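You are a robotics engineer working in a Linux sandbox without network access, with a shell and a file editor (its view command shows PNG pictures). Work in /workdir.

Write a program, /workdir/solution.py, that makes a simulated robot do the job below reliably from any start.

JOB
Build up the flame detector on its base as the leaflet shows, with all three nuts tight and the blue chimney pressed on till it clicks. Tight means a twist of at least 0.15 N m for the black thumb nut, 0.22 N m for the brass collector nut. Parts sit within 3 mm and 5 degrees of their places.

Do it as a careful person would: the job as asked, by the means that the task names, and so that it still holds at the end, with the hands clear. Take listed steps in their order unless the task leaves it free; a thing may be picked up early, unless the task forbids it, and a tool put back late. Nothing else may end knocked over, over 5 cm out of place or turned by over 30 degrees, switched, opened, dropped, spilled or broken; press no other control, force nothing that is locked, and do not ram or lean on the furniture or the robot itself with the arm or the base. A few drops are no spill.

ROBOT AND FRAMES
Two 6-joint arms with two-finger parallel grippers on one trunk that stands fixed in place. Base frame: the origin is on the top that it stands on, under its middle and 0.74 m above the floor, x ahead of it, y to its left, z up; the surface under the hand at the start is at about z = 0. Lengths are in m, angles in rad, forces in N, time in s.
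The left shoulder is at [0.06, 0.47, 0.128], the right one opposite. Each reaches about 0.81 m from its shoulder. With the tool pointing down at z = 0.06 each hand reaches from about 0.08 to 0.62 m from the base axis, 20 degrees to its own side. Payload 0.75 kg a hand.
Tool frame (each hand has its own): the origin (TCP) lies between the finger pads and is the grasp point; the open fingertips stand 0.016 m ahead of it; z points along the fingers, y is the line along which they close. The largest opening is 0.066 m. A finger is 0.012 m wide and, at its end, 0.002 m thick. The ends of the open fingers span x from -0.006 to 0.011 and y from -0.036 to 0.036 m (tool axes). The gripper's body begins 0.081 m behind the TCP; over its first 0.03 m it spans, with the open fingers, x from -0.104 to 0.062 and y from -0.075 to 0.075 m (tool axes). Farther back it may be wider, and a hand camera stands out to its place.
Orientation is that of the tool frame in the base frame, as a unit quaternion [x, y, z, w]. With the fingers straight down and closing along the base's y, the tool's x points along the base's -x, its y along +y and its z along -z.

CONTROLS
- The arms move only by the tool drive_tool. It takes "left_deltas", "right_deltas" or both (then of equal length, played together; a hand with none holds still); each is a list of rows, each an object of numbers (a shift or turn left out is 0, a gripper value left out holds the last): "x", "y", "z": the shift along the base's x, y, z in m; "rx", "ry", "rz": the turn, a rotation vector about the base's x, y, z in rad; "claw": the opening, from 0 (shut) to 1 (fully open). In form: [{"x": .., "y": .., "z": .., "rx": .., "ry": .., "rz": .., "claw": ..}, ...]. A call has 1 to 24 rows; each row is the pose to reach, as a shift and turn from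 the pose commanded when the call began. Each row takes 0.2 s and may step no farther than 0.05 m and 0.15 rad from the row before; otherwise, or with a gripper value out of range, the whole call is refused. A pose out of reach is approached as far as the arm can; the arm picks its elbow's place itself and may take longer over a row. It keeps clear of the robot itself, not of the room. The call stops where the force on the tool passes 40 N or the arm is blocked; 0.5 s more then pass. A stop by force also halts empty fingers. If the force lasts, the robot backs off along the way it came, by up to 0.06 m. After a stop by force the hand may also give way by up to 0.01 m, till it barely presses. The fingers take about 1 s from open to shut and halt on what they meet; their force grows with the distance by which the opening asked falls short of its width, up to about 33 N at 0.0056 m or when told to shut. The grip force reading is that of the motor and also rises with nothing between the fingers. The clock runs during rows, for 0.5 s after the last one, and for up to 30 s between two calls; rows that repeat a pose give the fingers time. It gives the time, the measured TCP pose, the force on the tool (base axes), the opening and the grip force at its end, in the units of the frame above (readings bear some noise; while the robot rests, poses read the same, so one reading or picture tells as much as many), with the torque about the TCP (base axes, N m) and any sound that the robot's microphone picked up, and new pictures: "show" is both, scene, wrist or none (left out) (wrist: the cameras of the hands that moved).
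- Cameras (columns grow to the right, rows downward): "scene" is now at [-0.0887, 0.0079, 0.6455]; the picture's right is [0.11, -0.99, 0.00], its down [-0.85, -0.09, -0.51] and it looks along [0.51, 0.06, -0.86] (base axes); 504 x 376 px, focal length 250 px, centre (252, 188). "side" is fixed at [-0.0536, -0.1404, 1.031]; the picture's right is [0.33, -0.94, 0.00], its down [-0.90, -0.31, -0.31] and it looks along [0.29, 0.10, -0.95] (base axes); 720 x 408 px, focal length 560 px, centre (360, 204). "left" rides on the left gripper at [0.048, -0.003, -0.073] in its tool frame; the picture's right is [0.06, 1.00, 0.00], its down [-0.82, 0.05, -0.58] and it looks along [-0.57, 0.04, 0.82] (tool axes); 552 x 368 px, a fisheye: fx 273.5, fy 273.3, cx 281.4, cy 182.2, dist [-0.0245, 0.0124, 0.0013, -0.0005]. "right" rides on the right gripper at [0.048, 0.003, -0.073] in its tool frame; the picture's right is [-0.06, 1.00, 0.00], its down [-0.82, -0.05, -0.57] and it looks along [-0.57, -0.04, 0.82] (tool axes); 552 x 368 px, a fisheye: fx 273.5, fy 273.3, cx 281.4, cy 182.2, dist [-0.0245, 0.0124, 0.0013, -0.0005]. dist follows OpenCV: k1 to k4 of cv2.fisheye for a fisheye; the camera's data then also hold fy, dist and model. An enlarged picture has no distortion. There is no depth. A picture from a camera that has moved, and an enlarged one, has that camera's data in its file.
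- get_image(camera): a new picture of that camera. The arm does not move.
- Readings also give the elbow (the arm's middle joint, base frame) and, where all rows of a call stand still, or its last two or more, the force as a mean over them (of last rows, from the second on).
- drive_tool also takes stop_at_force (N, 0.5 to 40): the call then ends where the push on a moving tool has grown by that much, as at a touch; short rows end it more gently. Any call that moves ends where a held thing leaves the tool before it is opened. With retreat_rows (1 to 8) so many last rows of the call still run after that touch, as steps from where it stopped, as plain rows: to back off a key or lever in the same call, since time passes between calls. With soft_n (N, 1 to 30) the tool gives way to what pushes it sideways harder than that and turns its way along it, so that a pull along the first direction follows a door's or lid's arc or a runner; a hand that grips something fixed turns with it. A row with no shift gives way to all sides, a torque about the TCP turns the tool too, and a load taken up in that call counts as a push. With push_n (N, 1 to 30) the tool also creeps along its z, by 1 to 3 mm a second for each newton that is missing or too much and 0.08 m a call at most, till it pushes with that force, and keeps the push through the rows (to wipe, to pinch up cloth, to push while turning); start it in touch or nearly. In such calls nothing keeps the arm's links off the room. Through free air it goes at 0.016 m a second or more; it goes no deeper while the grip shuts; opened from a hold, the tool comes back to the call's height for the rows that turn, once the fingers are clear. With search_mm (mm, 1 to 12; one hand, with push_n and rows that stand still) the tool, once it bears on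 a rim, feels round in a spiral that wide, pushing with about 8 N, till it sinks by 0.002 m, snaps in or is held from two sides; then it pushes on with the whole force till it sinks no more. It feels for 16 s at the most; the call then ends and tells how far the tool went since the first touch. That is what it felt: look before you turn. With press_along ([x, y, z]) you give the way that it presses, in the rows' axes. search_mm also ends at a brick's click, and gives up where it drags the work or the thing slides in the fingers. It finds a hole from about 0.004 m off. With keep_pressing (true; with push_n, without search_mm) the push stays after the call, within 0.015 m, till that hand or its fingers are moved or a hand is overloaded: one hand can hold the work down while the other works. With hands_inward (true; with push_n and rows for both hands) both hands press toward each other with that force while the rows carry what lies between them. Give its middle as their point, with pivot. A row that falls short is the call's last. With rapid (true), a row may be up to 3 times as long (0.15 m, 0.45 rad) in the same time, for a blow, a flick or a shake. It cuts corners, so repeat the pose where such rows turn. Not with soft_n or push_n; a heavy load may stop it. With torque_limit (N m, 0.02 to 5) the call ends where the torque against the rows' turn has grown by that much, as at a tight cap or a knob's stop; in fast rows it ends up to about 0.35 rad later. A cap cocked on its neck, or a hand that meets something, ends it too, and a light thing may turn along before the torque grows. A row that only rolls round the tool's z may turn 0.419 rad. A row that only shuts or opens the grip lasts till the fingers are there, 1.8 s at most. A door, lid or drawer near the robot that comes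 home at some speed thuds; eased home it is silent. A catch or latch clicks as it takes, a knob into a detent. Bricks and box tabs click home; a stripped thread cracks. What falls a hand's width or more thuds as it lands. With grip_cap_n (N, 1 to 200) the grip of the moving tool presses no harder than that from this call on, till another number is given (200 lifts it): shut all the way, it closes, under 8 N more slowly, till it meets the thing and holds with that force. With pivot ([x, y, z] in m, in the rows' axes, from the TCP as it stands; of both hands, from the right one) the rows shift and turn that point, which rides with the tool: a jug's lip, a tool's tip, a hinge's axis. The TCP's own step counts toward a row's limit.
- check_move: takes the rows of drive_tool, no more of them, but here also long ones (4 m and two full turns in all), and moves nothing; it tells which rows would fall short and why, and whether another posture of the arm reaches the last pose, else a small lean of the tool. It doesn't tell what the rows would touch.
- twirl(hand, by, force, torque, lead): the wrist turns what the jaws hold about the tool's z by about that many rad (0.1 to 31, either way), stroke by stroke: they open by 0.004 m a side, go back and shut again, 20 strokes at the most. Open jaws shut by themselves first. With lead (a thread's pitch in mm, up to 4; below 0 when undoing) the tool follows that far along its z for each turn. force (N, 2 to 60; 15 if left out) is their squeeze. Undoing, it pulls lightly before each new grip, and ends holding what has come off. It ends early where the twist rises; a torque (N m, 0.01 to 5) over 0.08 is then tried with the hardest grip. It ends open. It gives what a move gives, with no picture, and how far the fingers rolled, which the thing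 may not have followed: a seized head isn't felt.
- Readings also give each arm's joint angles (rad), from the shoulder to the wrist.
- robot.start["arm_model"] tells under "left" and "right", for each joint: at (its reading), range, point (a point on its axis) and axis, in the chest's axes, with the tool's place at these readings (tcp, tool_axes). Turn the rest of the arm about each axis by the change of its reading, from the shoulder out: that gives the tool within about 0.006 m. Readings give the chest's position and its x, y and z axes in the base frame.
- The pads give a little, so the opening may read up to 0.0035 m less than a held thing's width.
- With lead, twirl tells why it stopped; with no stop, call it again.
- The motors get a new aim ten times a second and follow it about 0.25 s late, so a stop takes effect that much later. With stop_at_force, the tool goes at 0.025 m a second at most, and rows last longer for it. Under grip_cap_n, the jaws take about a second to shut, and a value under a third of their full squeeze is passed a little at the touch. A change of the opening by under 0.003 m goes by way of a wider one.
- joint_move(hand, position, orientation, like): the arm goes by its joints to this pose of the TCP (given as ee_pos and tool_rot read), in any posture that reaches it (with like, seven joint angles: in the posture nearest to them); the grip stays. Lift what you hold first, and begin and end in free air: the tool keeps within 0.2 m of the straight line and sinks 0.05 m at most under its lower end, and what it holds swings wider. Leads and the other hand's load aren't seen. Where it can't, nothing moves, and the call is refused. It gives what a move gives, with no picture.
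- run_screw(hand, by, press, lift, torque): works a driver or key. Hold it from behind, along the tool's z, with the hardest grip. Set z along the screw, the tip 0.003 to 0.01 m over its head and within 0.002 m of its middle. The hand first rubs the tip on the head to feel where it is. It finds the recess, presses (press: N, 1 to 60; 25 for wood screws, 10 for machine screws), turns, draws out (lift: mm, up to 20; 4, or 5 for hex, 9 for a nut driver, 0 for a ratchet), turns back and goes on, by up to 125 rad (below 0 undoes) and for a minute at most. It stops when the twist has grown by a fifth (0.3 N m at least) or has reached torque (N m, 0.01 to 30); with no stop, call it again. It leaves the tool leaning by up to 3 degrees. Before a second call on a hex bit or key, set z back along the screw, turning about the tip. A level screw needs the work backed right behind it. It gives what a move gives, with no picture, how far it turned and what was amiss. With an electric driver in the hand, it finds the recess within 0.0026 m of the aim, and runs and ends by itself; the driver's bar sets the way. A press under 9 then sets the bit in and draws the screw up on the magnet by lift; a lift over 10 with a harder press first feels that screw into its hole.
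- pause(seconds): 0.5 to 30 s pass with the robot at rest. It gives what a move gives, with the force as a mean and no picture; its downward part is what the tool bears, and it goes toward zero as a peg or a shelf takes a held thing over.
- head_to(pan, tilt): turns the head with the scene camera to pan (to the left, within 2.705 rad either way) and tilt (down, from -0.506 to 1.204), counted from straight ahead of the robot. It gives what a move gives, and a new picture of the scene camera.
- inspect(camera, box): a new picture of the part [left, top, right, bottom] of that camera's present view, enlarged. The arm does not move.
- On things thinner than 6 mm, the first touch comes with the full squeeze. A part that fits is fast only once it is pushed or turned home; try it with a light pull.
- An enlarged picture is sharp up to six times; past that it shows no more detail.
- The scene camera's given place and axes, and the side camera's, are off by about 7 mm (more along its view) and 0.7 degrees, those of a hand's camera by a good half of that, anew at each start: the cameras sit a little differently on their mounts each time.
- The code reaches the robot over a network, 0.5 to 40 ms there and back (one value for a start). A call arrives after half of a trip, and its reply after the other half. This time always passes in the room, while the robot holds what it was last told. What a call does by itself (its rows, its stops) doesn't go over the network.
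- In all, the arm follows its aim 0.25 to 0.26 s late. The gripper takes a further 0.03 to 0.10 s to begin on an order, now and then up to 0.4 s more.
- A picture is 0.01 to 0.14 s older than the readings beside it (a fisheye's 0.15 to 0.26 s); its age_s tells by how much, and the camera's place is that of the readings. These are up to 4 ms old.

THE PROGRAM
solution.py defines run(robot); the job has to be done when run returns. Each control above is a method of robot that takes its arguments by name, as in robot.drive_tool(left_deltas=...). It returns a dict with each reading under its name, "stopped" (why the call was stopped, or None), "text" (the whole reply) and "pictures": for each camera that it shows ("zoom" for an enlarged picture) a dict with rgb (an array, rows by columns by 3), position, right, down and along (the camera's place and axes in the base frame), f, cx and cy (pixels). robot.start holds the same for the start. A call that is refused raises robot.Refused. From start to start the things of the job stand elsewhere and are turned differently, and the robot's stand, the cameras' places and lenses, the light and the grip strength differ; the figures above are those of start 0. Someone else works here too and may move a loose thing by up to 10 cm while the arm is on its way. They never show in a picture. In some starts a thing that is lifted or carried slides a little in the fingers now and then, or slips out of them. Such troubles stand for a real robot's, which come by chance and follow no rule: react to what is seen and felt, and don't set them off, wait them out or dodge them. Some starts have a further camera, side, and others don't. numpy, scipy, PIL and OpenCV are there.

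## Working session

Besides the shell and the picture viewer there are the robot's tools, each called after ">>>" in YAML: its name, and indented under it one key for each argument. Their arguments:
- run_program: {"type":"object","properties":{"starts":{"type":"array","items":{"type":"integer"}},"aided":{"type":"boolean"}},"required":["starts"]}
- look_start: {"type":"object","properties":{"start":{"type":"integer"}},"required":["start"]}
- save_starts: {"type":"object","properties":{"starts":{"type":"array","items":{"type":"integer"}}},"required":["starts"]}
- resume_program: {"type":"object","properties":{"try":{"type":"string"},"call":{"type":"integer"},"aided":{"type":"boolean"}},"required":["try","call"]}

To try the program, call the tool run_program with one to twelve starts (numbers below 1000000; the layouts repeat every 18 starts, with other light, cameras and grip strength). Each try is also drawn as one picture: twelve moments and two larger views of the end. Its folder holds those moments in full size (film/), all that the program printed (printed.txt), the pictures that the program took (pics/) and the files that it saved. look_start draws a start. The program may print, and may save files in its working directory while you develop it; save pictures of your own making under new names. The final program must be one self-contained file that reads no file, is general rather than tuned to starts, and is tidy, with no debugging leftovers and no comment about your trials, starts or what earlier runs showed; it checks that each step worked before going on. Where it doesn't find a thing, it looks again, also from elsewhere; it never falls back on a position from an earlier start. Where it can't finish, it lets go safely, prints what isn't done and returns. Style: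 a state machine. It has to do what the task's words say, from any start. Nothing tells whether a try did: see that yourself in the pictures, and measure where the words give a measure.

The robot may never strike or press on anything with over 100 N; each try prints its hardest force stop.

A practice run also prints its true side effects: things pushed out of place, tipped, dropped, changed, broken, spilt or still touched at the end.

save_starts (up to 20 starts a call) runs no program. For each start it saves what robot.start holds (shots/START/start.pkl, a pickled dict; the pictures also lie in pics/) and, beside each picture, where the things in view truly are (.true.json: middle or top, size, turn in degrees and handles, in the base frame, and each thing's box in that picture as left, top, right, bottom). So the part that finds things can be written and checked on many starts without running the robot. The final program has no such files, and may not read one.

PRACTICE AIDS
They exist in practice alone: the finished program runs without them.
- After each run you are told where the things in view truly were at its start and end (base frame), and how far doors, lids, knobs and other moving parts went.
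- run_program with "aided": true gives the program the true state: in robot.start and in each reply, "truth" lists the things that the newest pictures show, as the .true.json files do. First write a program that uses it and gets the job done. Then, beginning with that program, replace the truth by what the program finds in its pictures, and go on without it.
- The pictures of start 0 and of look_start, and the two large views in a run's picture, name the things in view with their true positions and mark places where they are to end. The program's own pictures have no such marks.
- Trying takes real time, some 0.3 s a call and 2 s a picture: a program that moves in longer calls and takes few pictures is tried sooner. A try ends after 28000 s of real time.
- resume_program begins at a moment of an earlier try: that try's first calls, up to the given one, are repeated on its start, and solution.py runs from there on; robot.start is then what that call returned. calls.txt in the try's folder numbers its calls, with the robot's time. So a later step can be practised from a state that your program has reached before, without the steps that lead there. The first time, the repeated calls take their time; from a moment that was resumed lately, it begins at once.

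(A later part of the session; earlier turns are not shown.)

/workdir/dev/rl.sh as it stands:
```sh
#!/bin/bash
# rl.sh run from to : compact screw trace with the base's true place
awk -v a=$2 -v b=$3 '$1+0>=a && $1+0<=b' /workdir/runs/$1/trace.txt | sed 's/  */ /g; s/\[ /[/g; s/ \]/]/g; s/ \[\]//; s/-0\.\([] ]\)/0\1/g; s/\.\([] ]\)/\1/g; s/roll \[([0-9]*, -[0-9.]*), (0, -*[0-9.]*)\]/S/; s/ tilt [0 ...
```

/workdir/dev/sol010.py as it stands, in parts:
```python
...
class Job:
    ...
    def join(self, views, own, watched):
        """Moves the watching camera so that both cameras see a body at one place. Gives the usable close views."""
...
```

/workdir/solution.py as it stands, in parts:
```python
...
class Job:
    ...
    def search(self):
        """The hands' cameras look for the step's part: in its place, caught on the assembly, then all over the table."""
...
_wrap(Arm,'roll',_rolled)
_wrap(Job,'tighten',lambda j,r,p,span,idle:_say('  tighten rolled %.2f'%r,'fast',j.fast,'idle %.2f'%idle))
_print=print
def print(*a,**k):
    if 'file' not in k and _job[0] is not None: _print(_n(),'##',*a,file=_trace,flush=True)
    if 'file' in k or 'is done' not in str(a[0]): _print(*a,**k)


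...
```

>>> run_program:
  starts: [0,1,3,4,6,7,12,13]
  aided: true

```text
start 0: the program ran to its end; ended at 1321 s after 602 calls; force stops 0; side effects: none; picture: runs/013_start0/film.png
truly, at the start (base frame, m): flame jet middle [0.338, -0.033, 0.02], turned -18.0 degrees; red gasket middle [0.223, 0.352, 0.019], turned -89.0 degrees; detector housing middle [0.336, 0.236, 0.036], turned -108.0 degrees; white insulator middle [0.348, -0.128, 0.011], turned 129.0 degrees; collector tube middle [0.149, 0.057, 0.033], turned -52.0 degrees; white insulator middle [0.063, -0.245, 0.006], turned 155.0 degrees; black thumb nut middle [0.327, -0.329, 0.007], turned 52.0 degrees; black thumb nut middle [0.155, -0.337, 0.007], turned -126.0 degrees; brass collector nut middle [0.254, -0.299, 0.027], turned -146.0 degrees; blue chimney middle [0.38, -0.065, 0.014], turned -178.0 degrees; detector base middle [0.255, 0.06, 0.03], turned -90.0 degrees; detector leaflet middle [0.537, -0.122, 0.133], turned -92.0 degrees; collector board middle [0.26, -0.19, 0.016], turned -90.0 degrees; teal t-shirt middle [0.558, 0.241, 0.054]; housing board middle [0.259, 0.315, 0.013], turned -89.0 degrees; white laundry tub middle [0.56, 0.23, 0.038], turned -90.0 degrees
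truly, at the end (base frame, m): flame jet middle [0.255, 0.061, 0.052], turned -34.0 degrees; red gasket middle [0.255, 0.06, 0.045], turned -90.0 degrees; detector housing middle [0.253, 0.06, 0.072], turned -90.0 degrees; white insulator middle [0.255, 0.061, 0.114], turned -83.0 degrees; collector tube middle [0.255, 0.061, 0.1], turned -67.0 degrees; white insulator middle [0.255, 0.061, 0.1], turned -41.0 degrees; black thumb nut middle [0.263, 0.013, 0.059], turned 68.0 degrees; black thumb nut middle [0.263, 0.109, 0.059], turned 132.0 degrees; brass collector nut middle [0.256, 0.06, 0.107], turned -159.0 degrees; blue chimney middle [0.255, 0.061, 0.138], turned -164.0 degrees; housing board middle [0.259, 0.315, 0.013], turned -89.0 degrees; collector board middle [0.26, -0.19, 0.016], turned -90.0 degrees; teal t-shirt middle [0.558, 0.241, 0.054]; white laundry tub middle [0.56, 0.23, 0.038], turned -90.0 degrees; detector base middle [0.255, 0.061, 0.03], turned -90.0 degrees; detector leaflet middle [0.537, -0.122, 0.133], turned -92.0 degrees
The flame detector is built up.
calls 603 wall 3277 cpu 302

start 1: the program ran to its end; ended at 1183 s after 525 calls; force stops 0; side effects: none; picture: runs/013_start1/film.png
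truly, at the start (base frame, m): flame jet middle [0.128, -0.146, 0.02], turned 19.0 degrees; red gasket middle [0.219, 0.25, 0.019], turned -90.0 degrees; detector housing middle [0.355, 0.296, 0.033], turned -78.0 degrees; white insulator middle [0.371, -0.218, 0.006], turned -19.0 degrees; collector tube middle [0.174, 0.004, 0.033], turned 105.0 degrees; white insulator middle [0.297, -0.422, 0.006], turned 141.0 degrees; black thumb nut middle [0.236, -0.155, 0.007], turned -107.0 degrees; black thumb nut middle [0.185, -0.328, 0.017], turned -7.0 degrees; brass collector nut middle [0.37, -0.096, 0.017], turned 29.0 degrees; blue chimney middle [0.183, -0.266, 0.024], turned -142.0 degrees; detector base middle [0.255, -0.04, 0.03], turned -90.0 degrees; collector board middle [0.26, -0.29, 0.016], turned -90.0 degrees; housing board middle [0.255, 0.212, 0.013], turned -90.0 degrees; teal t-shirt middle [0.558, 0.141, 0.054]; detector leaflet middle [0.571, -0.238, 0.133], turned -99.0 degrees; white laundry tub middle [0.56, 0.13, 0.038], turned -90.0 degrees
truly, at the end (base frame, m): red gasket middle [0.254, -0.042, 0.045], turned -91.0 degrees; detector housing middle [0.252, -0.041, 0.072], turned -91.0 degrees; white insulator middle [0.254, -0.042, 0.1], turned 11.0 degrees; collector tube middle [0.254, -0.042, 0.1], turned 116.0 degrees; white insulator middle [0.254, -0.042, 0.114], turned 127.0 degrees; black thumb nut middle [0.262, 0.006, 0.059], turned 5.0 degrees; black thumb nut middle [0.26, -0.09, 0.059], turned -25.0 degrees; brass collector nut middle [0.254, -0.041, 0.107], turned -31.0 degrees; blue chimney middle [0.254, -0.042, 0.138], turned -158.0 degrees; collector board middle [0.26, -0.29, 0.016], turned -90.0 degrees; housing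 board middle [0.255, 0.212, 0.013], turned -90.0 degrees; detector leaflet middle [0.571, -0.238, 0.133], turned -99.0 degrees
The flame detector is built up.
calls 526 wall 2853 cpu 330

start 3: the program ran to its end; ended at 1386 s after 622 calls; force stops 0; side effects: none; picture: runs/013_start3/film.png
truly, at the start (base frame, m): flame jet middle [0.32, 0.282, 0.02], turned -34.0 degrees; red gasket middle [0.174, 0.313, 0.019], turned -90.0 degrees; detector housing middle [0.1, 0.109, 0.026], turned 99.0 degrees; white insulator middle [0.01, -0.218, 0.006], turned 75.0 degrees; collector tube middle [0.319, -0.142, 0.033], turned 85.0 degrees; white insulator middle [0.323, -0.313, 0.006], turned 161.0 degrees; black thumb nut middle [0.251, -0.231, 0.017], turned 49.0 degrees; black thumb nut middle [0.275, -0.361, 0.007], turned -82.0 degrees; brass collector nut middle [0.16, -0.265, 0.027], turned -33.0 degrees; blue chimney middle [0.171, -0.378, 0.014], turned 84.0 degrees; detector leaflet middle [0.463, -0.191, 0.133], turned -87.0 degrees; detector base middle [0.205, 0.01, 0.03], turned -90.0 degrees; collector board middle [0.21, -0.24, 0.016], turned -90.0 degrees; teal t-shirt middle [0.508, 0.191, 0.054]; housing board middle [0.21, 0.275, 0.013], turned -90.0 degrees; white laundry tub middle [0.51, 0.18, 0.038], turned -90.0 degrees
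truly, at the end (base frame, m): flame jet middle [0.205, 0.011, 0.052], turned 75.0 degrees; red gasket middle [0.205, 0.011, 0.045], turned -90.0 degrees; detector housing middle [0.203, 0.011, 0.072], turned -90.0 degrees; white insulator middle [0.205, 0.011, 0.1], turned 77.0 degrees; collector tube middle [0.204, 0.011, 0.1], turned 69.0 degrees; white insulator middle [0.204, 0.011, 0.114], turned 71.0 degrees; black thumb nut middle [0.213, -0.037, 0.059], turned 128.0 degrees; black thumb nut middle [0.212, 0.059, 0.059], turned -91.0 degrees; brass collector nut middle [0.205, 0.011, 0.107], turned -92.0 degrees; blue chimney middle [0.204, 0.011, 0.138], turned 40.0 degrees; housing board middle [0.21, 0.275, 0.013], turned -90.0 degrees; collector board middle [0.21, -0.24, 0.016], turned -90.0 degrees; detector leaflet middle [0.463, -0.191, 0.133], turned -87.0 degrees; teal t-shirt middle [0.508, 0.191, 0.054]; white laundry tub middle [0.51, 0.18, 0.038], turned -90.0 degrees
Step 4: the black thumb nut is no longer where it was.
Step 4: the black thumb nut is no longer between the fingers.
Step 5: the black thumb nut is no longer between the fingers.
The flame detector is built up.
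calls 623 wall 3404 cpu 342

start 4: the program ran to its end; ended at 1396 s after 611 calls; force stops 0; side effects: none; picture: runs/013_start4/film.png
truly, at the start (base frame, m): flame jet middle [0.37, -0.068, 0.02], turned -60.0 degrees; red gasket middle [0.224, 0.348, 0.019], turned -90.0 degrees; detector housing middle [0.335, 0.272, 0.036], turned 44.0 degrees; white insulator middle [0.27, -0.346, 0.006], turned 155.0 degrees; collector tube middle [0.133, -0.039, 0.033], turned 59.0 degrees; white insulator middle [0.248, -0.153, 0.016], turned -171.0 degrees; black thumb nut middle [0.187, -0.233, 0.017], turned -84.0 degrees; black thumb nut middle [0.349, -0.32, 0.011], turned -157.0 degrees; brass collector nut middle [0.187, -0.139, 0.027], turned 45.0 degrees; blue chimney middle [0.126, -0.189, 0.014], turned -6.0 degrees; detector base middle [0.255, 0.06, 0.03], turned -90.0 degrees; collector board middle [0.26, -0.19, 0.016], turned -90.0 degrees; detector leaflet middle [0.527, -0.178, 0.133], turned -101.0 degrees; teal t-shirt middle [0.558, 0.241, 0.054]; housing board middle [0.26, 0.31, 0.013], turned -90.0 degrees; white laundry tub middle [0.56, 0.23, 0.038], turned -90.0 degrees
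truly, at the end (base frame, m): flame jet middle [0.254, 0.061, 0.052], turned -43.0 degrees; red gasket middle [0.255, 0.062, 0.045], turned -90.0 degrees; detector housing middle [0.253, 0.061, 0.072], turned -90.0 degrees; white insulator middle [0.254, 0.06, 0.114], turned 170.0 degrees; collector tube middle [0.254, 0.06, 0.1], turned 60.0 degrees; white insulator middle [0.254, 0.06, 0.1], turned -14.0 degrees; black thumb nut middle [0.263, 0.013, 0.059], turned -114.0 degrees; black thumb nut middle [0.262, 0.109, 0.059], turned -43.0 degrees; brass collector nut middle [0.255, 0.061, 0.107], turned 32.0 degrees; blue chimney middle [0.254, 0.061, 0.138], turned 8.0 degrees; housing board middle [0.26, 0.31, 0.013], turned -90.0 degrees; collector board middle [0.26, -0.19, 0.016], turned -90.0 degrees; teal t-shirt middle [0.558, 0.241, 0.054]; detector leaflet middle [0.527, -0.178, 0.133], turned -101.0 degrees; white laundry tub middle [0.56, 0.23, 0.038], turned -90.0 degrees; detector base middle [0.255, 0.061, 0.03], turned -90.0 degrees
The flame detector is built up.
calls 612 wall 3242 cpu 349

start 6: the program ran to its end; ended at 1019 s after 468 calls; force stops 0; side effects: none; picture: runs/013_start6/film.png
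truly, at the start (base frame, m): flame jet middle [0.367, 0.123, 0.02], turned -130.0 degrees; red gasket middle [0.221, 0.304, 0.019], turned -94.0 degrees; detector housing middle [0.348, 0.264, 0.034], turned -121.0 degrees; white insulator middle [0.173, -0.204, 0.012], turned -92.0 degrees; collector tube middle [0.069, -0.288, 0.033], turned -148.0 degrees; white insulator middle [0.366, -0.157, 0.006], turned 155.0 degrees; black thumb nut middle [0.336, -0.097, 0.007], turned 178.0 degrees; black thumb nut middle [0.273, -0.229, 0.017], turned 141.0 degrees; brass collector nut middle [0.328, -0.369, 0.022], turned 15.0 degrees; blue chimney middle [0.24, -0.389, 0.011], turned -2.0 degrees; detector base middle [0.255, 0.01, 0.03], turned -90.0 degrees; collector board middle [0.26, -0.24, 0.016], turned -90.0 degrees; teal t-shirt middle [0.558, 0.191, 0.054]; detector leaflet middle [0.554, -0.199, 0.133], turned -100.0 degrees; housing board middle [0.254, 0.264, 0.013], turned -94.0 degrees; white laundry tub middle [0.56, 0.18, 0.038], turned -90.0 degrees
truly, at the end (base frame, m): flame jet middle [0.253, 0.009, 0.052], turned -87.0 degrees; red gasket middle [0.254, 0.009, 0.045], turned -91.0 degrees; detector housing middle [0.252, 0.009, 0.072], turned -91.0 degrees; white insulator middle [0.173, -0.204, 0.012], turned -92.0 degrees; collector tube middle [0.069, -0.288, 0.033], turned -148.0 degrees; white insulator middle [0.366, -0.157, 0.006], turned 155.0 degrees; black thumb nut middle [0.262, 0.057, 0.059], turned 124.0 degrees; black thumb nut middle [0.261, -0.039, 0.059], turned 115.0 degrees; brass collector nut middle [0.328, -0.369, 0.022], turned 15.0 degrees; blue chimney middle [0.24, -0.389, 0.011], turned -2.0 degrees; housing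 board middle [0.254, 0.264, 0.013], turned -94.0 degrees; collector board middle [0.26, -0.24, 0.016], turned -90.0 degrees; detector leaflet middle [0.554, -0.199, 0.133], turned -100.0 degrees; teal t-shirt middle [0.558, 0.191, 0.054]
Step 5: the black thumb nut is no longer between the fingers.
Step 5: the black thumb nut is no longer between the fingers.
Step 5: the black thumb nut is no longer between the fingers.
Step 5: the black thumb nut is no longer between the fingers.
Step 5: the black thumb nut is no longer between the fingers.
Step 5: the black thumb nut is no longer between the fingers.
Step 5: the black thumb nut is no longer between the fingers.
Not done: black thumb nut, white insulator, collector tube, white insulator, brass collector nut, blue chimney
calls 469 wall 2374 cpu 230

start 7: the program ran to its end; ended at 1058 s after 495 calls; force stops 0; side effects: none; picture: runs/013_start7/film.png
truly, at the start (base frame, m): flame jet middle [0.145, 0.227, 0.02], turned 10.0 degrees; red gasket middle [0.234, 0.357, 0.019], turned -97.0 degrees; detector housing middle [0.338, 0.227, 0.036], turned 158.0 degrees; white insulator middle [0.386, -0.127, 0.006], turned -172.0 degrees; collector tube middle [0.163, -0.133, 0.012], turned -68.0 degrees; white insulator middle [0.348, -0.241, 0.011], turned 80.0 degrees; black thumb nut middle [0.367, -0.199, 0.007], turned -179.0 degrees; black thumb nut middle [0.306, -0.081, 0.017], turned 155.0 degrees; brass collector nut middle [0.182, -0.278, 0.027], turned -101.0 degrees; blue chimney middle [0.349, 0.03, 0.014], turned 64.0 degrees; detector base middle [0.255, 0.06, 0.03], turned -90.0 degrees; collector board middle [0.26, -0.19, 0.016], turned -90.0 degrees; teal t-shirt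 middle [0.558, 0.241, 0.054]; housing board middle [0.265, 0.315, 0.013], turned -97.0 degrees; detector leaflet middle [0.555, -0.16, 0.133], turned -101.0 degrees; white laundry tub middle [0.56, 0.23, 0.038], turned -90.0 degrees
truly, at the end (base frame, m): flame jet middle [0.253, 0.06, 0.052], turned 30.0 degrees; red gasket middle [0.254, 0.06, 0.045], turned -90.0 degrees; detector housing middle [0.251, 0.061, 0.072], turned -90.0 degrees; white insulator middle [0.386, -0.127, 0.006], turned -172.0 degrees; collector tube middle [0.163, -0.133, 0.012], turned -68.0 degrees; white insulator middle [0.348, -0.241, 0.011], turned 80.0 degrees; black thumb nut middle [0.261, 0.012, 0.059], turned -122.0 degrees; black thumb nut middle [0.261, 0.108, 0.059], turned 123.0 degrees; brass collector nut middle [0.182, -0.278, 0.027], turned -101.0 degrees; blue chimney middle [0.349, 0.03, 0.014], turned 64.0 degrees; housing board middle [0.265, 0.315, 0.013], turned -97.0 degrees; collector board middle [0.26, -0.19, 0.016], turned -90.0 degrees; teal t-shirt middle [0.558, 0.241, 0.054]; white laundry tub middle [0.56, 0.23, 0.038], turned -90.0 degrees; detector base middle [0.253, 0.06, 0.03], turned -90.0 degrees; detector leaflet middle [0.555, -0.16, 0.133], turned -101.0 degrees
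Step 5: the black thumb nut is no longer between the fingers.
Step 5: the black thumb nut is no longer between the fingers.
Step 5: the black thumb nut is no longer between the fingers.
Step 5: the black thumb nut is no longer between the fingers.
Step 5: the black thumb nut is no longer between the fingers.
Step 5: the black thumb nut is no longer between the fingers.
Step 5: the black thumb nut is no longer between the fingers.
Not done: black thumb nut, white insulator, collector tube, white insulator, brass collector nut, blue chimney
calls 496 wall 2488 cpu 242

start 12: the program ran to its end; ended at 1268 s after 588 calls; force stops 0; side effects: none; picture: runs/013_start12/film.png
truly, at the start (base frame, m): flame jet middle [0.292, 0.207, 0.02], turned -129.0 degrees; red gasket middle [0.234, 0.358, 0.019], turned -84.0 degrees; detector housing middle [0.367, 0.445, 0.032], turned 81.0 degrees; white insulator middle [0.04, -0.2, 0.006], turned -15.0 degrees; collector tube middle [0.258, -0.369, 0.033], turned 117.0 degrees; white insulator middle [0.311, -0.337, 0.006], turned -78.0 degrees; black thumb nut middle [0.364, -0.111, 0.007], turned -43.0 degrees; black thumb nut middle [0.137, -0.006, 0.007], turned -169.0 degrees; brass collector nut middle [0.196, -0.364, 0.017], turned -142.0 degrees; blue chimney middle [0.272, -0.109, 0.024], turned -3.0 degrees; detector base middle [0.255, 0.06, 0.03], turned -90.0 degrees; collector board middle [0.26, -0.19, 0.016], turned -90.0 degrees; detector leaflet middle [0.538, -0.153, 0.133], turned -80.0 degrees; housing board middle [0.273, 0.324, 0.013], turned -84.0 degrees; teal t-shirt middle [0.558, 0.241, 0.054]; white laundry tub middle [0.56, 0.23, 0.038], turned -90.0 degrees
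truly, at the end (base frame, m): flame jet middle [0.255, 0.06, 0.052], turned -136.0 degrees; red gasket middle [0.255, 0.061, 0.045], turned -90.0 degrees; detector housing middle [0.254, 0.059, 0.072], turned -91.0 degrees; white insulator middle [0.256, 0.059, 0.114], turned -45.0 degrees; collector tube middle [0.256, 0.059, 0.1], turned 162.0 degrees; white insulator middle [0.255, 0.059, 0.1], turned 72.0 degrees; black thumb nut middle [0.262, 0.012, 0.059], turned -141.0 degrees; black thumb nut middle [0.263, 0.108, 0.059], turned 177.0 degrees; brass collector nut middle [0.256, 0.059, 0.107], turned 131.0 degrees; blue chimney middle [0.256, 0.059, 0.138], turned 57.0 degrees; housing board middle [0.273, 0.324, 0.013], turned -84.0 degrees; collector board middle [0.26, -0.19, 0.016], turned -90.0 degrees; teal t-shirt middle [0.558, 0.241, 0.054]; white laundry tub middle [0.56, 0.23, 0.038], turned -90.0 degrees; detector base middle [0.255, 0.06, 0.03], turned -90.0 degrees; detector leaflet middle [0.538, -0.153, 0.133], turned -80.0 degrees
The flame detector is built up.
calls 589 wall 3058 cpu 310

start 13: the program ran to its end; ended at 1715 s after 705 calls; force stops 0; side effects: none; picture: runs/013_start13/film.png
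truly, at the start (base frame, m): flame jet middle [0.244, 0.289, 0.03], turned -74.0 degrees; red gasket middle [0.237, 0.367, 0.019], turned -91.0 degrees; detector housing middle [0.341, 0.334, 0.036], turned 177.0 degrees; white insulator middle [0.129, -0.328, 0.006], turned 98.0 degrees; collector tube middle [0.205, -0.398, 0.033], turned -126.0 degrees; white insulator middle [0.307, -0.343, 0.006], turned -111.0 degrees; black thumb nut middle [0.358, 0.069, 0.007], turned 138.0 degrees; black thumb nut middle [0.304, -0.063, 0.011], turned -2.0 degrees; brass collector nut middle [0.356, -0.211, 0.022], turned -7.0 degrees; blue chimney middle [0.374, -0.118, 0.014], turned -23.0 degrees; collector board middle [0.26, -0.19, 0.016], turned -90.0 degrees; detector base middle [0.255, 0.06, 0.03], turned -90.0 degrees; detector leaflet middle [0.541, -0.171, 0.133], turned -95.0 degrees; housing board middle [0.272, 0.328, 0.013], turned -91.0 degrees; teal t-shirt middle [0.558, 0.241, 0.054]; white laundry tub middle [0.56, 0.23, 0.038], turned -90.0 degrees
truly, at the end (base frame, m): flame jet middle [0.253, 0.06, 0.052], turned -57.0 degrees; red gasket middle [0.254, 0.06, 0.045], turned -91.0 degrees; detector housing middle [0.251, 0.06, 0.072], turned -91.0 degrees; white insulator middle [0.252, 0.06, 0.114], turned -52.0 degrees; collector tube middle [0.253, 0.06, 0.1], turned 174.0 degrees; white insulator middle [0.253, 0.06, 0.1], turned -31.0 degrees; black thumb nut middle [0.26, 0.011, 0.059], turned 147.0 degrees; black thumb nut middle [0.261, 0.107, 0.059], turned -70.0 degrees; brass collector nut middle [0.253, 0.06, 0.107], turned 92.0 degrees; blue chimney middle [0.253, 0.06, 0.138], turned -29.0 degrees; housing board middle [0.272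, 0.328, 0.013], turned -91.0 degrees; collector board middle [0.26, -0.19, 0.016], turned -90.0 degrees; teal t-shirt middle [0.558, 0.241, 0.054]; white laundry tub middle [0.56, 0.23, 0.038], turned -90.0 degrees; detector leaflet middle [0.541, -0.171, 0.133], turned -95.0 degrees; detector base middle [0.253, 0.059, 0.03], turned -91.0 degrees
Step 5: it is not clear how the black thumb nut lies.
The flame detector is built up.
calls 706 wall 4370 cpu 587
```

```bash
cd /workdir; grep -n "no longer between" runs/013_start6/trace.txt | head -3; grep -n "== SCREW" runs/013_start6/trace.txt | head -4; dev/rl.sh 013_start6 270 345
```

```text
233:327 ## Step 5: the black thumb nut is no longer between the fingers.
245:345 ## Step 5: the black thumb nut is no longer between the fingers.
257:365 ## Step 5: the black thumb nut is no longer between the fingers.
101:161 == SCREW 3 right t 362.9
194:282 == SCREW 4 right t 625.6
238:333 == SCREW 4 left t 776.3
250:351 == SCREW 4 left t 808.7
270 settle calls 4 miss [0.6 -0.5 0.3] [0.1 0.1 0.3]
271 push [0 0 -6.7] went [0 -0.5 -5.1] F [0.2 0.7 3.2] w 20.6 ['stopped in row 7 (right hand): the force on the tool changed by as much as was asked; 
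275 obs [0.58, 0.52, (0.51, 0.57)] p [7.4 47.7 53.5] tilt 0.6 y-14.9 change [0.2 0 0] [0 0.4 0] z54 yaw 252 B [254 8] -91
277 rise 30 went [-0.6 0.4 32.1] w 29.6
278 == CHECK 4 right t 625.6
282 placed [0.53, 0.56, (0.49, 0.6)] p [7.8 48.1 54] tilt 0.3 y-0.2 z54 yaw 252 B [254 8] -91
282 == SCREW 4 right t 625.6
288 placed [0.56, 0.72, (0.57, 0.54)] p [7.7 47.9 54.1] tilt 1.1 y0.0 z54 yaw 252 B [254 8] -91
291 settle calls 2 miss [0.3 0.3 1.5] [-0.1 0.1 0.1]
292 push [0 0 -12.5] went [0.2 0.2 -9.9] F [0.5 -1.9 1.8] w 31.0 z54 y252 B [254 8] -91
293 roll [(29, 0.61)] M 0.04 w 29.2 [7.1 49.3 75.9] F [-1.4 1.6 0.1] g 0 z54 y252 B [254 8] -91
294 roll [(29, 0.61)] M 0.03 w 29.2 [6.7 49.7 73.2] F [1.8 -3.8 2.3] g 0 z54 y252 B [254 8] -91
295 S M 0.03 w 20.6 [9.5 50.4 72.9] F [1.7 -1.3 0.5] g 20 z54 y183 B [254 9] -91
296 S M 0.05 w 20.6 [9.7 50.4 72.8] F [1.8 0.2 -0.2] g 18 z54 y117 B [254 9] -91
297 S M 0.03 w 21.0 [8.4 49.3 72.7] F [-0.3 1.5 -0.3] g 20 z53 y48 B [254 9] -91
298 S M 0.01 w 20.4 [8.1 49.1 72.4] F [1 -1.6 -0.2] g 22 z53 y-22 B [254 9] -91
299 S M 0.05 w 20.5 [8.8 49.7 71.8] F [0.7 0.1 0.7] g 22 z53 y269 B [254 9] -91
300 S M 0.06 w 20.8 [9 49.9 71.7] F [0.1 2.3 0.5] g 20 z53 y200 B [254 9] -91
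301 S M 0.07 w 20.7 [8.5 49.3 71.6] F [1.5 -2.2 0.4] g 20 z53 y131 B [254 9] -91
302 S M 0.04 w 20.5 [8.7 49.5 71.4] F [1.3 -2.7 -1] g 19 z52 y62 B [254 9] -91
303 S M 0.08 w 20.9 [8.6 49.3 71.3] F [-0.2 -1.2 -0.6] g 19 z52 y-7 B [254 9] -91
304 S M 0.04 w 20.9 [8.6 49.6 71.1] F [2.9 -3.6 0] g 22 z52 y-77 B [254 9] -91
305 S M 0.05 w 20.5 [8.5 49 71] F [1.1 -3.4 -0.6] g 19 z52 y214 B [254 9] -91
306 S M 0.06 w 20.9 [8.9 49.3 70.8] F [2 -4.2 0.1] g 19 z52 y146 B [254 9] -91
307 S M 0.07 w 20.7 [8.8 49.5 70.7] F [1.8 -3.9 -0.2] g 20 z51 y76 B [254 9] -91
308 S M 0.08 w 20.6 [8.9 49.5 70.6] F [0.5 -0.7 -0.1] g 22 z51 y6 B [254 9] -91
309 S M 0.02 w 20.4 [9.1 49.6 70.4] F [1.9 -5 0.3] g 21 z51 y-63 B [254 9] -91
310 S M 0.04 w 20.9 [8.9 49.8 70.9] F [0.1 -1 0.2] g 20 z51 y227 B [254 9] -91
311 S M 0.05 w 20.8 [8.1 48.7 70.8] F [0.4 -2.6 -0.2] g 20 z51 y156 B [254 9] -91
312 S M 0.01 w 20.6 [8.9 49.5 69.8] F [0.9 -0.7 0.3] g 20 z50 y87 B [254 9] -91
313 S M 0.06 w 20.8 [8.9 50 69.7] F [2 -3.6 0.1] g 19 z50 y17 B [254 9] -91
314 S M 0.05 w 20.6 [8.5 49.6 69.7] F [1.3 -1 -0.8] g 20 z50 y-52 B [254 9] -91
315 S M 0.04 w 20.6 [8.7 49.5 69.8] F [3.4 -3 0.5] g 20 z50 y239 B [254 9] -91
316 S M 0.06 w 20.9 [9.1 50 69.8] F [1.7 -2.8 -0.1] g 22 z50 y171 B [254 9] -91
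317 S M 0.00 w 20.6 [8.7 49.9 69.9] F [1.7 -2 0.4] g 22 z50 y101 B [254 9] -91
318 S M 0.08 w 20.5 [8.6 49.8 69.6] F [0.4 -1 0.4] g 22 z49 y32 B [254 9] -91
319 S M 0.06 w 20.6 [8.6 49.6 69.7] F [1.6 -4.7 -0.5] g 21 z49 y-36 B [254 9] -91
320 S M 0.03 w 20.6 [8.8 50 69.9] F [1.5 -2.2 1.7] g 22 z49 y255 B [254 9] -91
321 S M 0.06 w 20.8 [8.4 49.5 69.8] F [0.6 -1.7 0.4] g 20 z49 y185 B [254 9] -91
322 S M 0.04 w 20.7 [8.5 49.3 69.5] F [1.7 -2.8 0.3] g 20 z49 y117 B [254 9] -91
323 S M 0.05 w 21.0 [8 49.1 69.4] F [1.4 -2.8 -0.6] g 20 z48 y48 B [254 9] -91
324 S M 0.02 w 20.4 [8.5 49.7 69.4] F [2 -3.3 0.1] g 20 z48 y-22 B [254 9] -91
325 S M 0.02 w 20.4 [8.8 50.2 69.6] F [0.8 0.5 0.5] g 20 z48 y269 B [254 9] -91
326 S M 0.10 w 18.1 [12.1 54.3 69.7] F [-0.8 5 -0.2] g 17 z48 y231 B [254 9] -91
327 S M 0.02 w 12.2 [16 56.8 69.9] F [1.9 2.1 2.7] g 18 z48 y226 B [254 9] -91
327 ## Step 5: the black thumb nut is no longer between the fingers.
327 == RECOVER 4 left t 773.0
329 rise 40 went [-2.5 -0.7 41.9] w 20.0
329 == CHECK 4 left t 776.3
333 placed [0.56, 0.63, (0.57, 0.6)] p [7.7 48.1 48] tilt 0.6 y0.3 z48 yaw 226 B [254 9] -91
333 == SCREW 4 left t 776.3
338 placed [0.58, 0.69, (0.58, 0.6)] p [7.6 48.1 47.9] tilt 0.6 y0.3 z48 yaw 226 B [254 9] -91
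341 settle calls 2 miss [0.4 -0.3 -1] [0.1 -0.1 0.1]
342 push [0 0 -14.1] went [0.3 -0.2 -13.7] F [0.2 -1.1 2] w 30.9 z48 y226 B [254 9] -91
343 roll [(29, 0.61)] M 0.02 w 28.5 [8.3 49.5 67.6] F [-0.1 0 1] g 0 z48 y226 B [254 9] -91
344 roll [(29, 0.61)] M 0.05 w 28.5 [8.8 49.5 67.1] F [0.1 0.1 0.5] g 0 z48 y226 B [254 9] -91
345 S M 0.02 w 16.4 [14.4 55.9 66.1] F [1.6 1.3 2.2] g 17 z48 y223 B [254 9] -91
345 ## Step 5: the black thumb nut is no longer between the fingers.
345 == RECOVER 4 left t 805.5
```

```bash
cd /workdir && grep -l torque_limit dev/* old* runs/*/solution.py 2>/dev/null | head; grep -h -B0 "torque_limit" dev/*.py | head -8 | cut -c1-220; cat > dev/tt.py <<'E'
"""tt.py run... : the strokes round each tightening"""
import sys,re
for run in sys.argv[1:]:
    L=[l for l in open(f'/workdir/runs/{run}/trace.txt')]; out=[]
    for l in L:
        m=re.search(r'^(\d+)\s+roll \[(.*?)\] M (\S+) w (\S+) tcp \[(.*?)\] F .*? g (\d+).*?(?:TRUE \[(.*?)\] yaw (-?\d+))?(?: tilt.*)?$',l.strip())
        if m:
            p=list(map(float,m[5].split())); t=list(map(float,m[7].split())) if m[7] else [0,0,0]
            out.append(('r',int(m[1]),m[2],float(m[3]),float(m[4]),p[0]-t[0],p[1]-t[1],int(m[6]),int(m[8] or 0)))
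        elif 'tighten' in l or 'between' in l or '== SCREW' in l: out.append(('t',l.strip()[:70]))
    for k,o in enumerate(out):
        if o[0]!='t' or 'SCREW' in o[1]: continue
        a=k-1
        while a>=0 and out[a][0]=='r' and out[a][2].count('(')==1: a-=1
        s=' '.join('%s%.2f/%d/(%.0f,%.0f)'%('S' if r[2].count('(')==2 else '',r[3],r[8],r[5],r[6]) for r in out[max(a-2,0):k] if r[0]=='r')
        print(run[4:],o[1][:45],'g',out[k-1][7] if out[k-1][0]=='r' else '',s)
E
python3 dev/tt.py 013_start{0,1,3,4,6,7,12,13} | sed 's/## Step . the black thumb nut is no.*g /LOST g /; s/tighten rolled/T/; s/0\.\([0-9][0-9]\)\//\1\//g' | cut -c1-330
```

```text
dev/e7.py
runs/009_start0/solution.py
runs/009_start1/solution.py
runs/009_start21/solution.py
runs/009_start3/solution.py
        r=a.note(a.robot.drive_tool(**{a.side+'_deltas':[dict(zip(ROW_NAMES[3:],(z*0.02*k).tolist())) for k in range(1,21)]},torque_limit=lim)); say(('tight',lim,round(heading(-a.tool[:3,0])/DEG,1)),r)
start0 213   T 0.51 fast True idle 0.01 g 33 S01/232/(-0,1) S10/173/(-0,2) S-01/173/(-2,1) 14/173/(-2,1) 13/171/(-2,1) 13/170/(-2,1) 12/168/(-2,1) 18/166/(-2,1) 17/165/(-2,1) 19/163/(-2,1) 20/163/(-2,1) 18/161/(-2,1) 23/160/(-2,1) 24/159/(-2,1) 24/158/(-2,1)
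start0 345   T 0.38 fast True idle 0.03 g 33 06/268/(-1,1) S10/236/(-1,2) S-03/236/(-2,2) 18/232/(-2,2) 19/230/(-2,2) 22/229/(-2,2) 21/227/(-2,2) 21/225/(-2,2) 22/224/(-2,2) 21/223/(-1,2) 20/223/(-1,2) 19/222/(-1,2) 18/222/(-1,2)
start0 556   T 0.67 fast True idle 0.02 g 33 03/-3/(-2,-0) S12/-53/(-1,-0) S-02/-53/(-0,0) 16/-57/(-0,0) 23/-61/(-0,0) 28/-64/(-0,0) 33/-66/(-0,0) 32/-67/(-0,0) 31/-67/(-0,0) 28/-68/(-1,0) 25/-68/(-1,0) 18/-68/(-1,0) 01/-68/(-1,0) 29/-68/(-1,0) 36/-69/(-1,0)
start1 193   T 0.35 fast False idle 0.0 g 33 S03/122/(-2,-2) S09/52/(-2,-2) S-01/53/(-2,-2) 03/48/(-2,-2) 03/43/(-2,-2) 02/39/(-2,-2) 02/34/(-2,-2)
start1 203   T 0.40 fast False idle 0.0 g 33 S06/199/(-2,-2) S08/131/(-2,-2) S-01/130/(-1,-2) 04/125/(-1,-2) 08/120/(-2,-2) 04/117/(-2,-3) 04/112/(-2,-3) 04/107/(-2,-3)
start1 211   T 0.10 fast True idle 0.00 g 32 S03/127/(-2,-2) S11/70/(-3,-2) S-03/70/(-3,-2) 24/67/(-3,-2)
start1 299   T 0.16 fast True idle 0.03 g 33 S05/148/(-3,0) S20/99/(-3,1) S-01/99/(-2,1) 23/98/(-2,1) 24/97/(-2,1) 26/96/(-2,1)
start1 480   T 0.18 fast True idle 0.04 g 33 05/97/(-2,0) S25/61/(-2,-2) S-01/61/(-1,-1) 26/60/(-0,-1) 32/60/(-1,-1) 40/60/(-1,-1)
start3 229 ## Step 4: the black thumb nut is no long g 19 S03/-47/(1,2) S05/247/(1,1) S09/223/(4,8)
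start3 258   T 0.45 fast True idle 0.03 g 33 03/223/(1,0) S13/220/(2,3) S02/220/(-1,0) 15/220/(-1,0) 13/220/(-1,-0) 01/220/(-1,-0) 13/220/(-1,-0) 21/219/(-1,-0) 23/219/(-1,0) 23/218/(-1,-0) 26/218/(-1,0)
start3 350 ## Step 5: the black thumb nut is no long g 18 S05/64/(1,2) S05/16/(3,4) S06/3/(7,8)
start3 380   T 0.41 fast True idle 0.02 g 33 01/3/(1,1) S12/3/(5,6) S-02/3/(-1,2) 12/3/(-1,2) 15/2/(-1,2) 18/2/(-1,2) 19/2/(-1,2) 20/1/(-1,2) 22/1/(-1,2) 24/1/(-1,2) 23/0/(-1,2) 23/0/(-1,2) 24/-1/(-1,3)
start3 572   T 0.41 fast True idle 0.00 g 33 08/48/(0,0) S22/4/(-1,0) S-02/4/(0,-0) 15/3/(0,-0) 04/3/(-1,0) 25/2/(-0,-0) 29/1/(-0,-0) 30/0/(-0,-0) 33/-1/(-0,-0) 34/-2/(-1,0)
start4 222   T 0.48 fast True idle 0.00 g 33 S06/70/(-0,1) S07/-1/(-0,1) S-03/-1/(-1,1) 09/-5/(-1,1) 10/-9/(-1,1) 13/-11/(-1,1) 16/-14/(-1,1) 14/-16/(-1,1) 16/-18/(-1,1) 18/-19/(-1,1) 20/-20/(-1,1) 19/-22/(-1,1) 19/-23/(-1,1) 19/-24/(-1,1)
start4 355   T 0.16 fast True idle 0.04 g 33 S09/72/(0,2) 13/54/(4,4) S00/54/(-1,2) 25/51/(-1,2) 25/49/(-1,2) 27/48/(-0,2)
start4 563   T 0.17 fast True idle 0.02 g 33 07/178/(1,1) S20/129/(-0,1) S-02/128/(-0,0) 28/125/(-0,0) 32/123/(-0,0) 36/122/(-0,0)
start6 237   T 0.20 fast True idle 0.01 g 33 02/242/(-1,-2) S21/209/(-1,-2) S-02/209/(-2,-2) 17/208/(-2,-2) 16/208/(-1,-2) 23/207/(-1,-2) 26/206/(-1,-2)
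start6 327 ## Step 5: the black thumb nut is no long g 18 S02/269/(2,2) S10/231/(5,6) S02/226/(8,10)
start6 345 ## Step 5: the black thumb nut is no long g 17 02/226/(0,1) 05/226/(1,1) S02/223/(6,8)
start6 365 ## Step 5: the black thumb nut is no long g 19 04/223/(1,1) -02/223/(1,2) S06/223/(7,10)
start6 384 ## Step 5: the black thumb nut is no long g 20 01/223/(1,0) 03/223/(1,0) S02/219/(6,8)
start6 406 ## Step 5: the black thumb nut is no long g 20 00/219/(0,2) 01/219/(0,2) S-00/218/(8,8)
start6 436 ## Step 5: the black thumb nut is no long g 19 02/218/(-0,2) 02/218/(-0,2) S-01/217/(7,8)
start6 456 ## Step 5: the black thumb nut is no long g 19 03/217/(0,1) 06/217/(0,2) S-00/215/(7,8)
start7 235   T 0.38 fast True idle 0.00 g 32 S04/27/(-2,-0) 08/-13/(-2,-1) S-01/-13/(-2,-0) 12/-17/(-2,-0) 14/-20/(-2,-0) 14/-22/(-2,-0) 17/-25/(-2,-0) 17/-26/(-2,-0) 18/-28/(-2,-0) 19/-29/(-2,-0) 22/-31/(-2,-0) 23/-32/(-2,-0)
start7 331   T 0.36 fast False idle 0.0 g 32 S06/-8/(1,2) S09/-77/(1,2) S-04/-77/(-1,1) 04/-82/(-1,2) 03/-87/(-1,2) 05/267/(-1,2) 05/263/(-1,2)
start7 349   T 0.38 fast False idle 0.0 g 32 S06/168/(0,1) S10/99/(0,2) S-01/99/(-2,2) 01/93/(-1,2) 03/88/(-1,2) 03/83/(-1,2) 03/77/(-1,2)
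start7 358 ## Step 5: the black thumb nut is no long g 19 S07/-34/(1,2) S07/257/(0,2) S06/228/(5,8)
start7 378 ## Step 5: the black thumb nut is no long g 19 00/228/(1,2) S01/223/(6,6) S02/221/(8,9)
start7 396 ## Step 5: the black thumb nut is no long g 18 -00/220/(-0,1) 04/220/(-0,2) S01/221/(9,9)
start7 414 ## Step 5: the black thumb nut is no long g 17 -01/220/(-0,1) -01/220/(-0,2) S-00/219/(8,8)
start7 434 ## Step 5: the black thumb nut is no long g 17 00/218/(0,2) 03/218/(0,2) S11/217/(8,7)
start7 466 ## Step 5: the black thumb nut is no long g 18 01/216/(-1,2) S-02/216/(5,6) S-01/215/(7,8)
start7 484 ## Step 5: the black thumb nut is no long g 17 05/216/(-0,0) -01/216/(-0,2) S07/213/(6,7)
start12 219   T 0.98 fast True idle 0.02 g 22 S05/17/(-0,1) S12/-37/(-0,2) S-04/-37/(-2,1) 10/-37/(-2,1) 14/-38/(-2,1) 13/-39/(-2,1) 15/-40/(-2,1) 14/-41/(-2,1) 16/-43/(-2,1) 18/-44/(-2,1) 21/-44/(-2,1) 18/-45/(-2,1) 17/-45/(-2,2) 18/-46/(-2,2) 14/-46/(-2,2) 15/-47/(-1,2) 13/-47/(-2,3) 14/-47/(-1,4) 17/-48/(-1,4) 22/-48/(-1,4) 2
start12 350   T 0.94 fast True idle 0.03 g 22 04/-46/(0,1) S12/-80/(0,3) S-02/-80/(-1,1) 14/-80/(-1,1) 14/-80/(-1,1) 16/-82/(-1,1) 16/-83/(-1,1) 21/-85/(-1,1) 20/-86/(-1,1) 21/-87/(-1,1) 21/-88/(-1,2) 21/-88/(-1,2) 20/-89/(-1,2) 20/-89/(-1,2) 19/-89/(-1,3) 17/-90/(-1,3) 08/-90/(-0,3) 15/270/(0,4) 14/270/(0,5) 16/269/(1,5) 16/269
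start12 542   T 0.34 fast True idle 0.02 g 20 S07/247/(-1,0) 24/221/(-0,5) S02/221/(0,1) 17/221/(0,1) 12/221/(0,1) 20/221/(-0,0) 35/221/(-0,0)
start13 248   T 0.74 fast True idle 0.01 g 22 S03/-61/(-0,-1) 11/260/(-0,-1) S-02/260/(-1,-1) 08/255/(-1,-1) 15/252/(-1,-1) 15/250/(-1,-1) 15/248/(-1,-1) 16/247/(-1,-1) 14/245/(-1,-1) 12/245/(-1,-1) 14/244/(-1,-0) 10/244/(-1,-0) 13/244/(-1,-0) 16/243/(-1,-0) 16/241/(-1,-0) 18/240/(-1,0) 19/240/(-1,0) 21/239/(-1,0) 25/238/(-1,0)
start13 365   T 0.36 fast False idle -0. g 22 S05/196/(1,1) S09/126/(1,2) S-02/126/(-1,2) -02/121/(-1,2) 04/115/(-1,2) 02/111/(-1,2) 00/106/(-1,2)
start13 376   T 0.35 fast False idle -0. g 22 S05/131/(0,2) S07/62/(0,1) S-00/62/(-2,2) 05/57/(-1,2) 03/52/(-1,2) 02/48/(-1,2) 04/43/(-1,2)
start13 382   T 0.35 fast False idle -0. g 23 S09/-14/(-0,2) S00/-14/(-2,3) 03/-19/(-2,3) 03/-24/(-2,3) 02/-30/(-2,3) -00/-35/(-2,3)
start13 389   T 0.36 fast False idle -0. g 22 S05/267/(-0,2) S07/198/(1,2) S-01/198/(-1,2) 03/193/(-1,2) 04/188/(-1,2) -01/183/(-1,2) -00/178/(-1,2)
start13 410   T 1.10 fast False idle -0. g 22 S04/262/(1,2) S07/192/(1,2) S-02/192/(-1,3) 03/187/(-1,3) 05/182/(-1,3) 05/178/(-1,3) 09/174/(-1,3) 06/170/(-1,3) 07/166/(-0,3) 07/162/(-0,4) 06/158/(-0,4) 08/154/(0,3) 00/150/(0,3) 07/145/(0,3) 04/141/(1,3) 07/137/(1,3) 07/133/(1,3) 06/129/(1,3)
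start13 420   T 0.56 fast False idle -0. g 22 S04/60/(1,2) S07/-7/(1,3) S-01/-7/(-1,3) 03/-12/(-1,2) 04/-16/(-1,3) 05/-21/(-1,3) 07/-25/(-1,3) 05/-29/(-1,3) 05/-34/(-1,3) 03/-38/(-1,3)
start13 440   T 0.42 fast True idle -0.0 g 22 S01/56/(-2,2) S16/22/(0,5) S-02/22/(-4,3) 14/22/(-4,3) 13/22/(-3,2) 06/22/(-3,3) 14/22/(-3,3) 13/22/(-3,3) 18/21/(-3,3) 19/21/(-3,3) 20/21/(-3,3) 23/20/(-3,3)
start13 660   T 0.54 fast True idle 0.02 g 20 06/234/(-0,1) S25/189/(-2,1) S-03/189/(-2,0) 15/189/(-2,0) 10/189/(-3,1) 25/189/(-3,1) 28/187/(-3,0) 33/186/(-3,0) 31/185/(-3,0) 31/184/(-3,0) 31/184/(-3,0) 26/184/(-3,1) 25/183/(-4,1)
```

```bash
cd /workdir && grep -h -i "tight" runs/009_start*/printed.txt | cut -c1-260 | head -20; grep -n "torque_limit" -B8 -A4 dev/e7.py | cut -c1-200 | head -40
```

```text
167 ('tight', 0.15, np.float64(136.1)) 358.7 nut ([212, -39, 59], 142.0, 0) base ([204, 9, 30], -91.0) d [  1.45  -2.71 -13.13] F [-0.6 -0.2 -0.3] M -0.03 w 20.5 33.1 ['stopped in row 4 (right hand): the torque grew by the amount asked; the commanded pose is n
169 ('tight', 0.25, np.float64(118.9)) 366.9 nut ([212, -39, 59], 137.0, 0) base ([204, 9, 30], -91.0) d [  0.66  -2.57 -13.2 ] F [-0.6 -1.6  0.2] M 0.03 w 20.4 33.2 ['stopped in row 18 (right hand): the torque grew by the amount asked; the commanded pose is n
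171 ('tight', 0.35, np.float64(106.8)) 372.8 nut ([212, -39, 59], 137.0, 0) base ([204, 9, 30], -91.0) d [  0.81  -4.39 -12.91] F [-0.5 -0.3  0.3] M -0.02 w 20.2 33.0 ['stopped in row 14 (right hand): the torque grew by the amount asked; the commanded pose is 
19-        yaw=tr(r,NAMES[kind],a.tool[:3,3])[1]
20-        if a.opening<0.01: return
21-        if last is not None and abs(wrap((yaw-last)*DEG))<0.5*span: still+=1
22-        last=yaw
23-        if still>=2: break
24-    a.grip(W[kind]*MM+0.007); T=a.tool; a.move(T@pose(R=about_z(-span))); 
25-    for lim in(0.15,0.25,0.35):
26-        r=a.grip(0,grip_cap_n=200); say('grip',r); z=a.forward(a.q)[:3,2]
27:        r=a.note(a.robot.drive_tool(**{a.side+'_deltas':[dict(zip(ROW_NAMES[3:],(z*0.02*k).tolist())) for k in range(1,21)]},torque_limit=lim)); say(('tight',lim,round(heading(-a.tool[:3,0])/DEG,1)
28-    r=a.grip(W[kind]*MM+0.012); say('open',r)
29-def precision(j,a):
30-    rng=np.random.default_rng(1); c=j.base[:3,3]+[0,0,0.11]; G0=pose(c,about_z(j.out(a,c))@DOWN); a.move(shifted(G0,Z*0.05)); out=[]
31-    P=dict(fast=(1,0.7,0.4,0.15,0,0,0),slow=(1,1,0.7,0.5,0.35,0.25,0.17,0.1,0.05,0,0),even=(1,)+tuple(np.linspace(1,0,11)),slower=(1,)+tuple(np.linspace(1,0,20)),big=(1.5,1.5,1.2,0.9,0.7,0.5,0.4,0.
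```

```bash
cd /workdir && cat > dev/sum.sh <<'E'
#!/bin/bash
# sum.sh run : one line of states with call numbers
for r in "$@"; do echo -n "$r: "; awk '/== /{printf "%s%s ", substr($3,1,3) ($3=="CHOOSE"?"-"$4:""), "@"$1} /##/&&!/is done/{printf "[!] "}' /workdir/runs/$r/trace.txt | sed 's/CAR@[0-9]* //g; s/HOV@[0-9]*/H/g; s/INS@[0-9]*/I/g; s/CHE@[0-9]*/C/g; s/PIC@[0-9]*/P/g; s/CHO-/| /g'; echo; done
E
chmod +x dev/sum.sh; dev/sum.sh 013_start{0,1,3,4,12,13}; grep -h "parts\|offsets" runs/013_start*/trace.txt | sed 's/  */ /g' | grep parts | cut -c1-260
```

```text
013_start0: SUR@0 CAL@12 | 0@33 P H I C | 1@72 P H I C | 2@96 P H I C | 3@122 P H I C SCR@156 C | 4@220 P H I C SCR@264 C | 5@352 P H I C | 6@388 P H I C | 7@429 P H I C | 8@469 P H I C SCR@507 C | 9@563 P H I PRE@590 C FIN@599 [!] [!] 
013_start1: SUR@0 CAL@12 | 0@33 P H I C | 1@66 P H I C | 2@92 P H I C | 3@119 P H I C SCR@155 C | 4@218 P H I C SCR@253 C | 5@306 P H I C | 6@339 P H I C | 7@375 P H I C | 8@410 P H I C SCR@442 C | 9@487 P H I PRE@513 C FIN@522 [!] [!] 
013_start3: SUR@0 CAL@10 | 0@31 P H I C | 1@67 P H I C | 2@97 P H I C | 3@125 P [!] REC@131 SUR@133 | 3@144 P H I C SCR@183 [!] REC@229 C SCR@235 C | 4@265 P H I C SCR@305 [!] REC@350 C SCR@356 C | 5@387 P H I C | 6@422 P H I C | 7@455 P H I C | 8@494 P H I C SCR@528 C | 9@579 P H I PRE@609 C FIN@618 [!] [!] 
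013_start4: SUR@0 CAL@10 | 0@31 P H I C | 1@70 P H I C | 2@98 P H I C | 3@127 P H I C SCR@165 C | 4@229 P H SET@240 | 4@247 P H I C SCR@284 C | 5@362 P H I C | 6@406 P H I C | 7@447 P H I C | 8@484 P H I C SCR@522 C | 9@570 P H I PRE@599 C FIN@608 [!] [!] 
013_start12: SUR@0 CAL@11 | 0@32 P H I C | 1@65 P H I C | 2@90 P H I C | 3@116 P H I C SCR@153 C | 4@226 P H I C SCR@262 C | 5@357 P H I C | 6@392 P H I C | 7@428 P H I C | 8@464 P H I C SCR@501 C | 9@549 P H I PRE@576 C FIN@585 [!] [!] 
013_start13: SUR@0 CAL@10 | 0@31 P H I C | 1@72 P H I C | 2@98 P H I C | 3@128 P H I C SCR@164 C | 4@255 P [!] REC@272 SUR@274 | 4@283 P H SET@298 | 4@303 P H I C SCR@343 C | 5@447 P H I C | 6@488 P H I C | 7@529 P H I C | 8@568 P H I C SCR@609 C | 9@667 P H I PRE@693 C FIN@702 [!] [!] 
33 parts gask [7 0 0] 1/0 nut [ 4 -8 -10] 1/0 chim [ 2 -5 0] 1/0 hous [ 17 1 -10] 1/0 insu [-1 -2 0] 1/0 insu [ 1 -5 0] 39/40 nut [-2 -3 0] 2/0 nut [-2 -5 0] 1/0 tube [ 4 -1 -1] 1/0 jet [ 3 -4 0] 0/0 []
33 parts gask [-2 3 0] 2/0 nut [2 0 5] 2/0 chim [ 2 -4 0] 1/0 hous [ 6 8 -8] 15/19 insu [ 6 -3 0] 2/0 insu [ 7 -8 0] 2/0 nut [ 3 -2 0] 3/0 nut [ 3 -6 0] 3/0 tube [ 1 1 -1] 1/0 jet [ 1 -2 0] 1/0 []
32 parts gask [5 1 0] 1/0 nut [ 5 -7 1] 0/0 chim [ 7 -2 0] 1/0 hous [ 8 4 -5] 9/10 insu [ 3 -3 0] 2/0 insu [ 8 -7 0] 2/0 nut [5 0 0] 3/0 nut [ 7 -3 0] 2/0 tube [ 6 -8 -1] 0/0 jet [7 1 0] 1/0 []
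31 parts gask [-5 1 0] 3/0 nut [2 1 1] 21/20 chim [2 3 0] 2/0 hous [-4 2 -1] 2/0 insu [-1 -1 0] 2/0 insu [ 4 -3 0] 5/0 nut [-2 5 0] 1/0 nut [0 5 0] 92/90 tube [ 1 -4 -1] 1/0 jet [-3 5 0] 1/0 []
283 parts nut [2 1 1] 21/20 chim [2 3 0] 2/0 insu [-1 -1 0] 3/0 insu [ 4 -3 0] 4/0 nut [0 5 0] 92/90 tube [ 1 -4 -1] 1/0 []
31 parts gask [-2 2 0] 0/0 nut [-3 -1 0] 1/0 chim [-3 -1 2] 1/0 hous [-4 2 0] 1/0 insu [-4 1 0] 1/0 insu [-1 -2 0] 1/0 nut [-1 -1 0] 3/0 nut [-1 -3 0] 2/0 tube [ 1 0 -1] 1/0 jet [-1 2 0] 0/0 []
144 parts nut [-2 0 0] 1/0 chim [-3 -2 0] 0/0 insu [-4 1 0] 1/0 insu [-1 -2 0] 1/0 nut [-2 0 0] 3/0 nut [-1 -3 0] 2/0 tube [ 0 0 -1] 1/0 []
31 parts gask [5 4 0] 2/0 nut [ 7 -1 5] 1/0 chim [ 9 -2 0] 1/0 hous [6 6 1] 1/0 insu [ 9 -1 0] 1/0 insu [10 1 0] 0/0 nut [ 9 -1 0] 0/0 nut [10 1 0] 85/90 tube [ 8 -2 -1] 1/0 jet [10 1 0] 1/0 []
31 parts gask [-4 2 0] 1/0 nut [-2 -1 1] 19/18 chim [-3 -1 1] 94/95 hous [ 4 4 -7] 8/10 insu [-1 0 0] 2/0 insu [-3 0 -1] 43/44 nut [-2 -1 0] 4/0 nut [-2 1 0] 2/0 tube [-4 -1 -1] 0/0 jet [-2 2 0] 1/0 []
31 parts gask [1 5 1] 2/0 nut [ 8 2 -1] 1/0 chim [6 4 0] 1/0 hous [ 10 7 -10] 7/9 insu [7 5 0] 1/0 insu [8 4 0] 37/39 nut [7 3 0] 4/0 nut [7 5 0] 0/0 tube [ 5 2 -1] 98/101 jet [3 2 0] 1/0 []
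```

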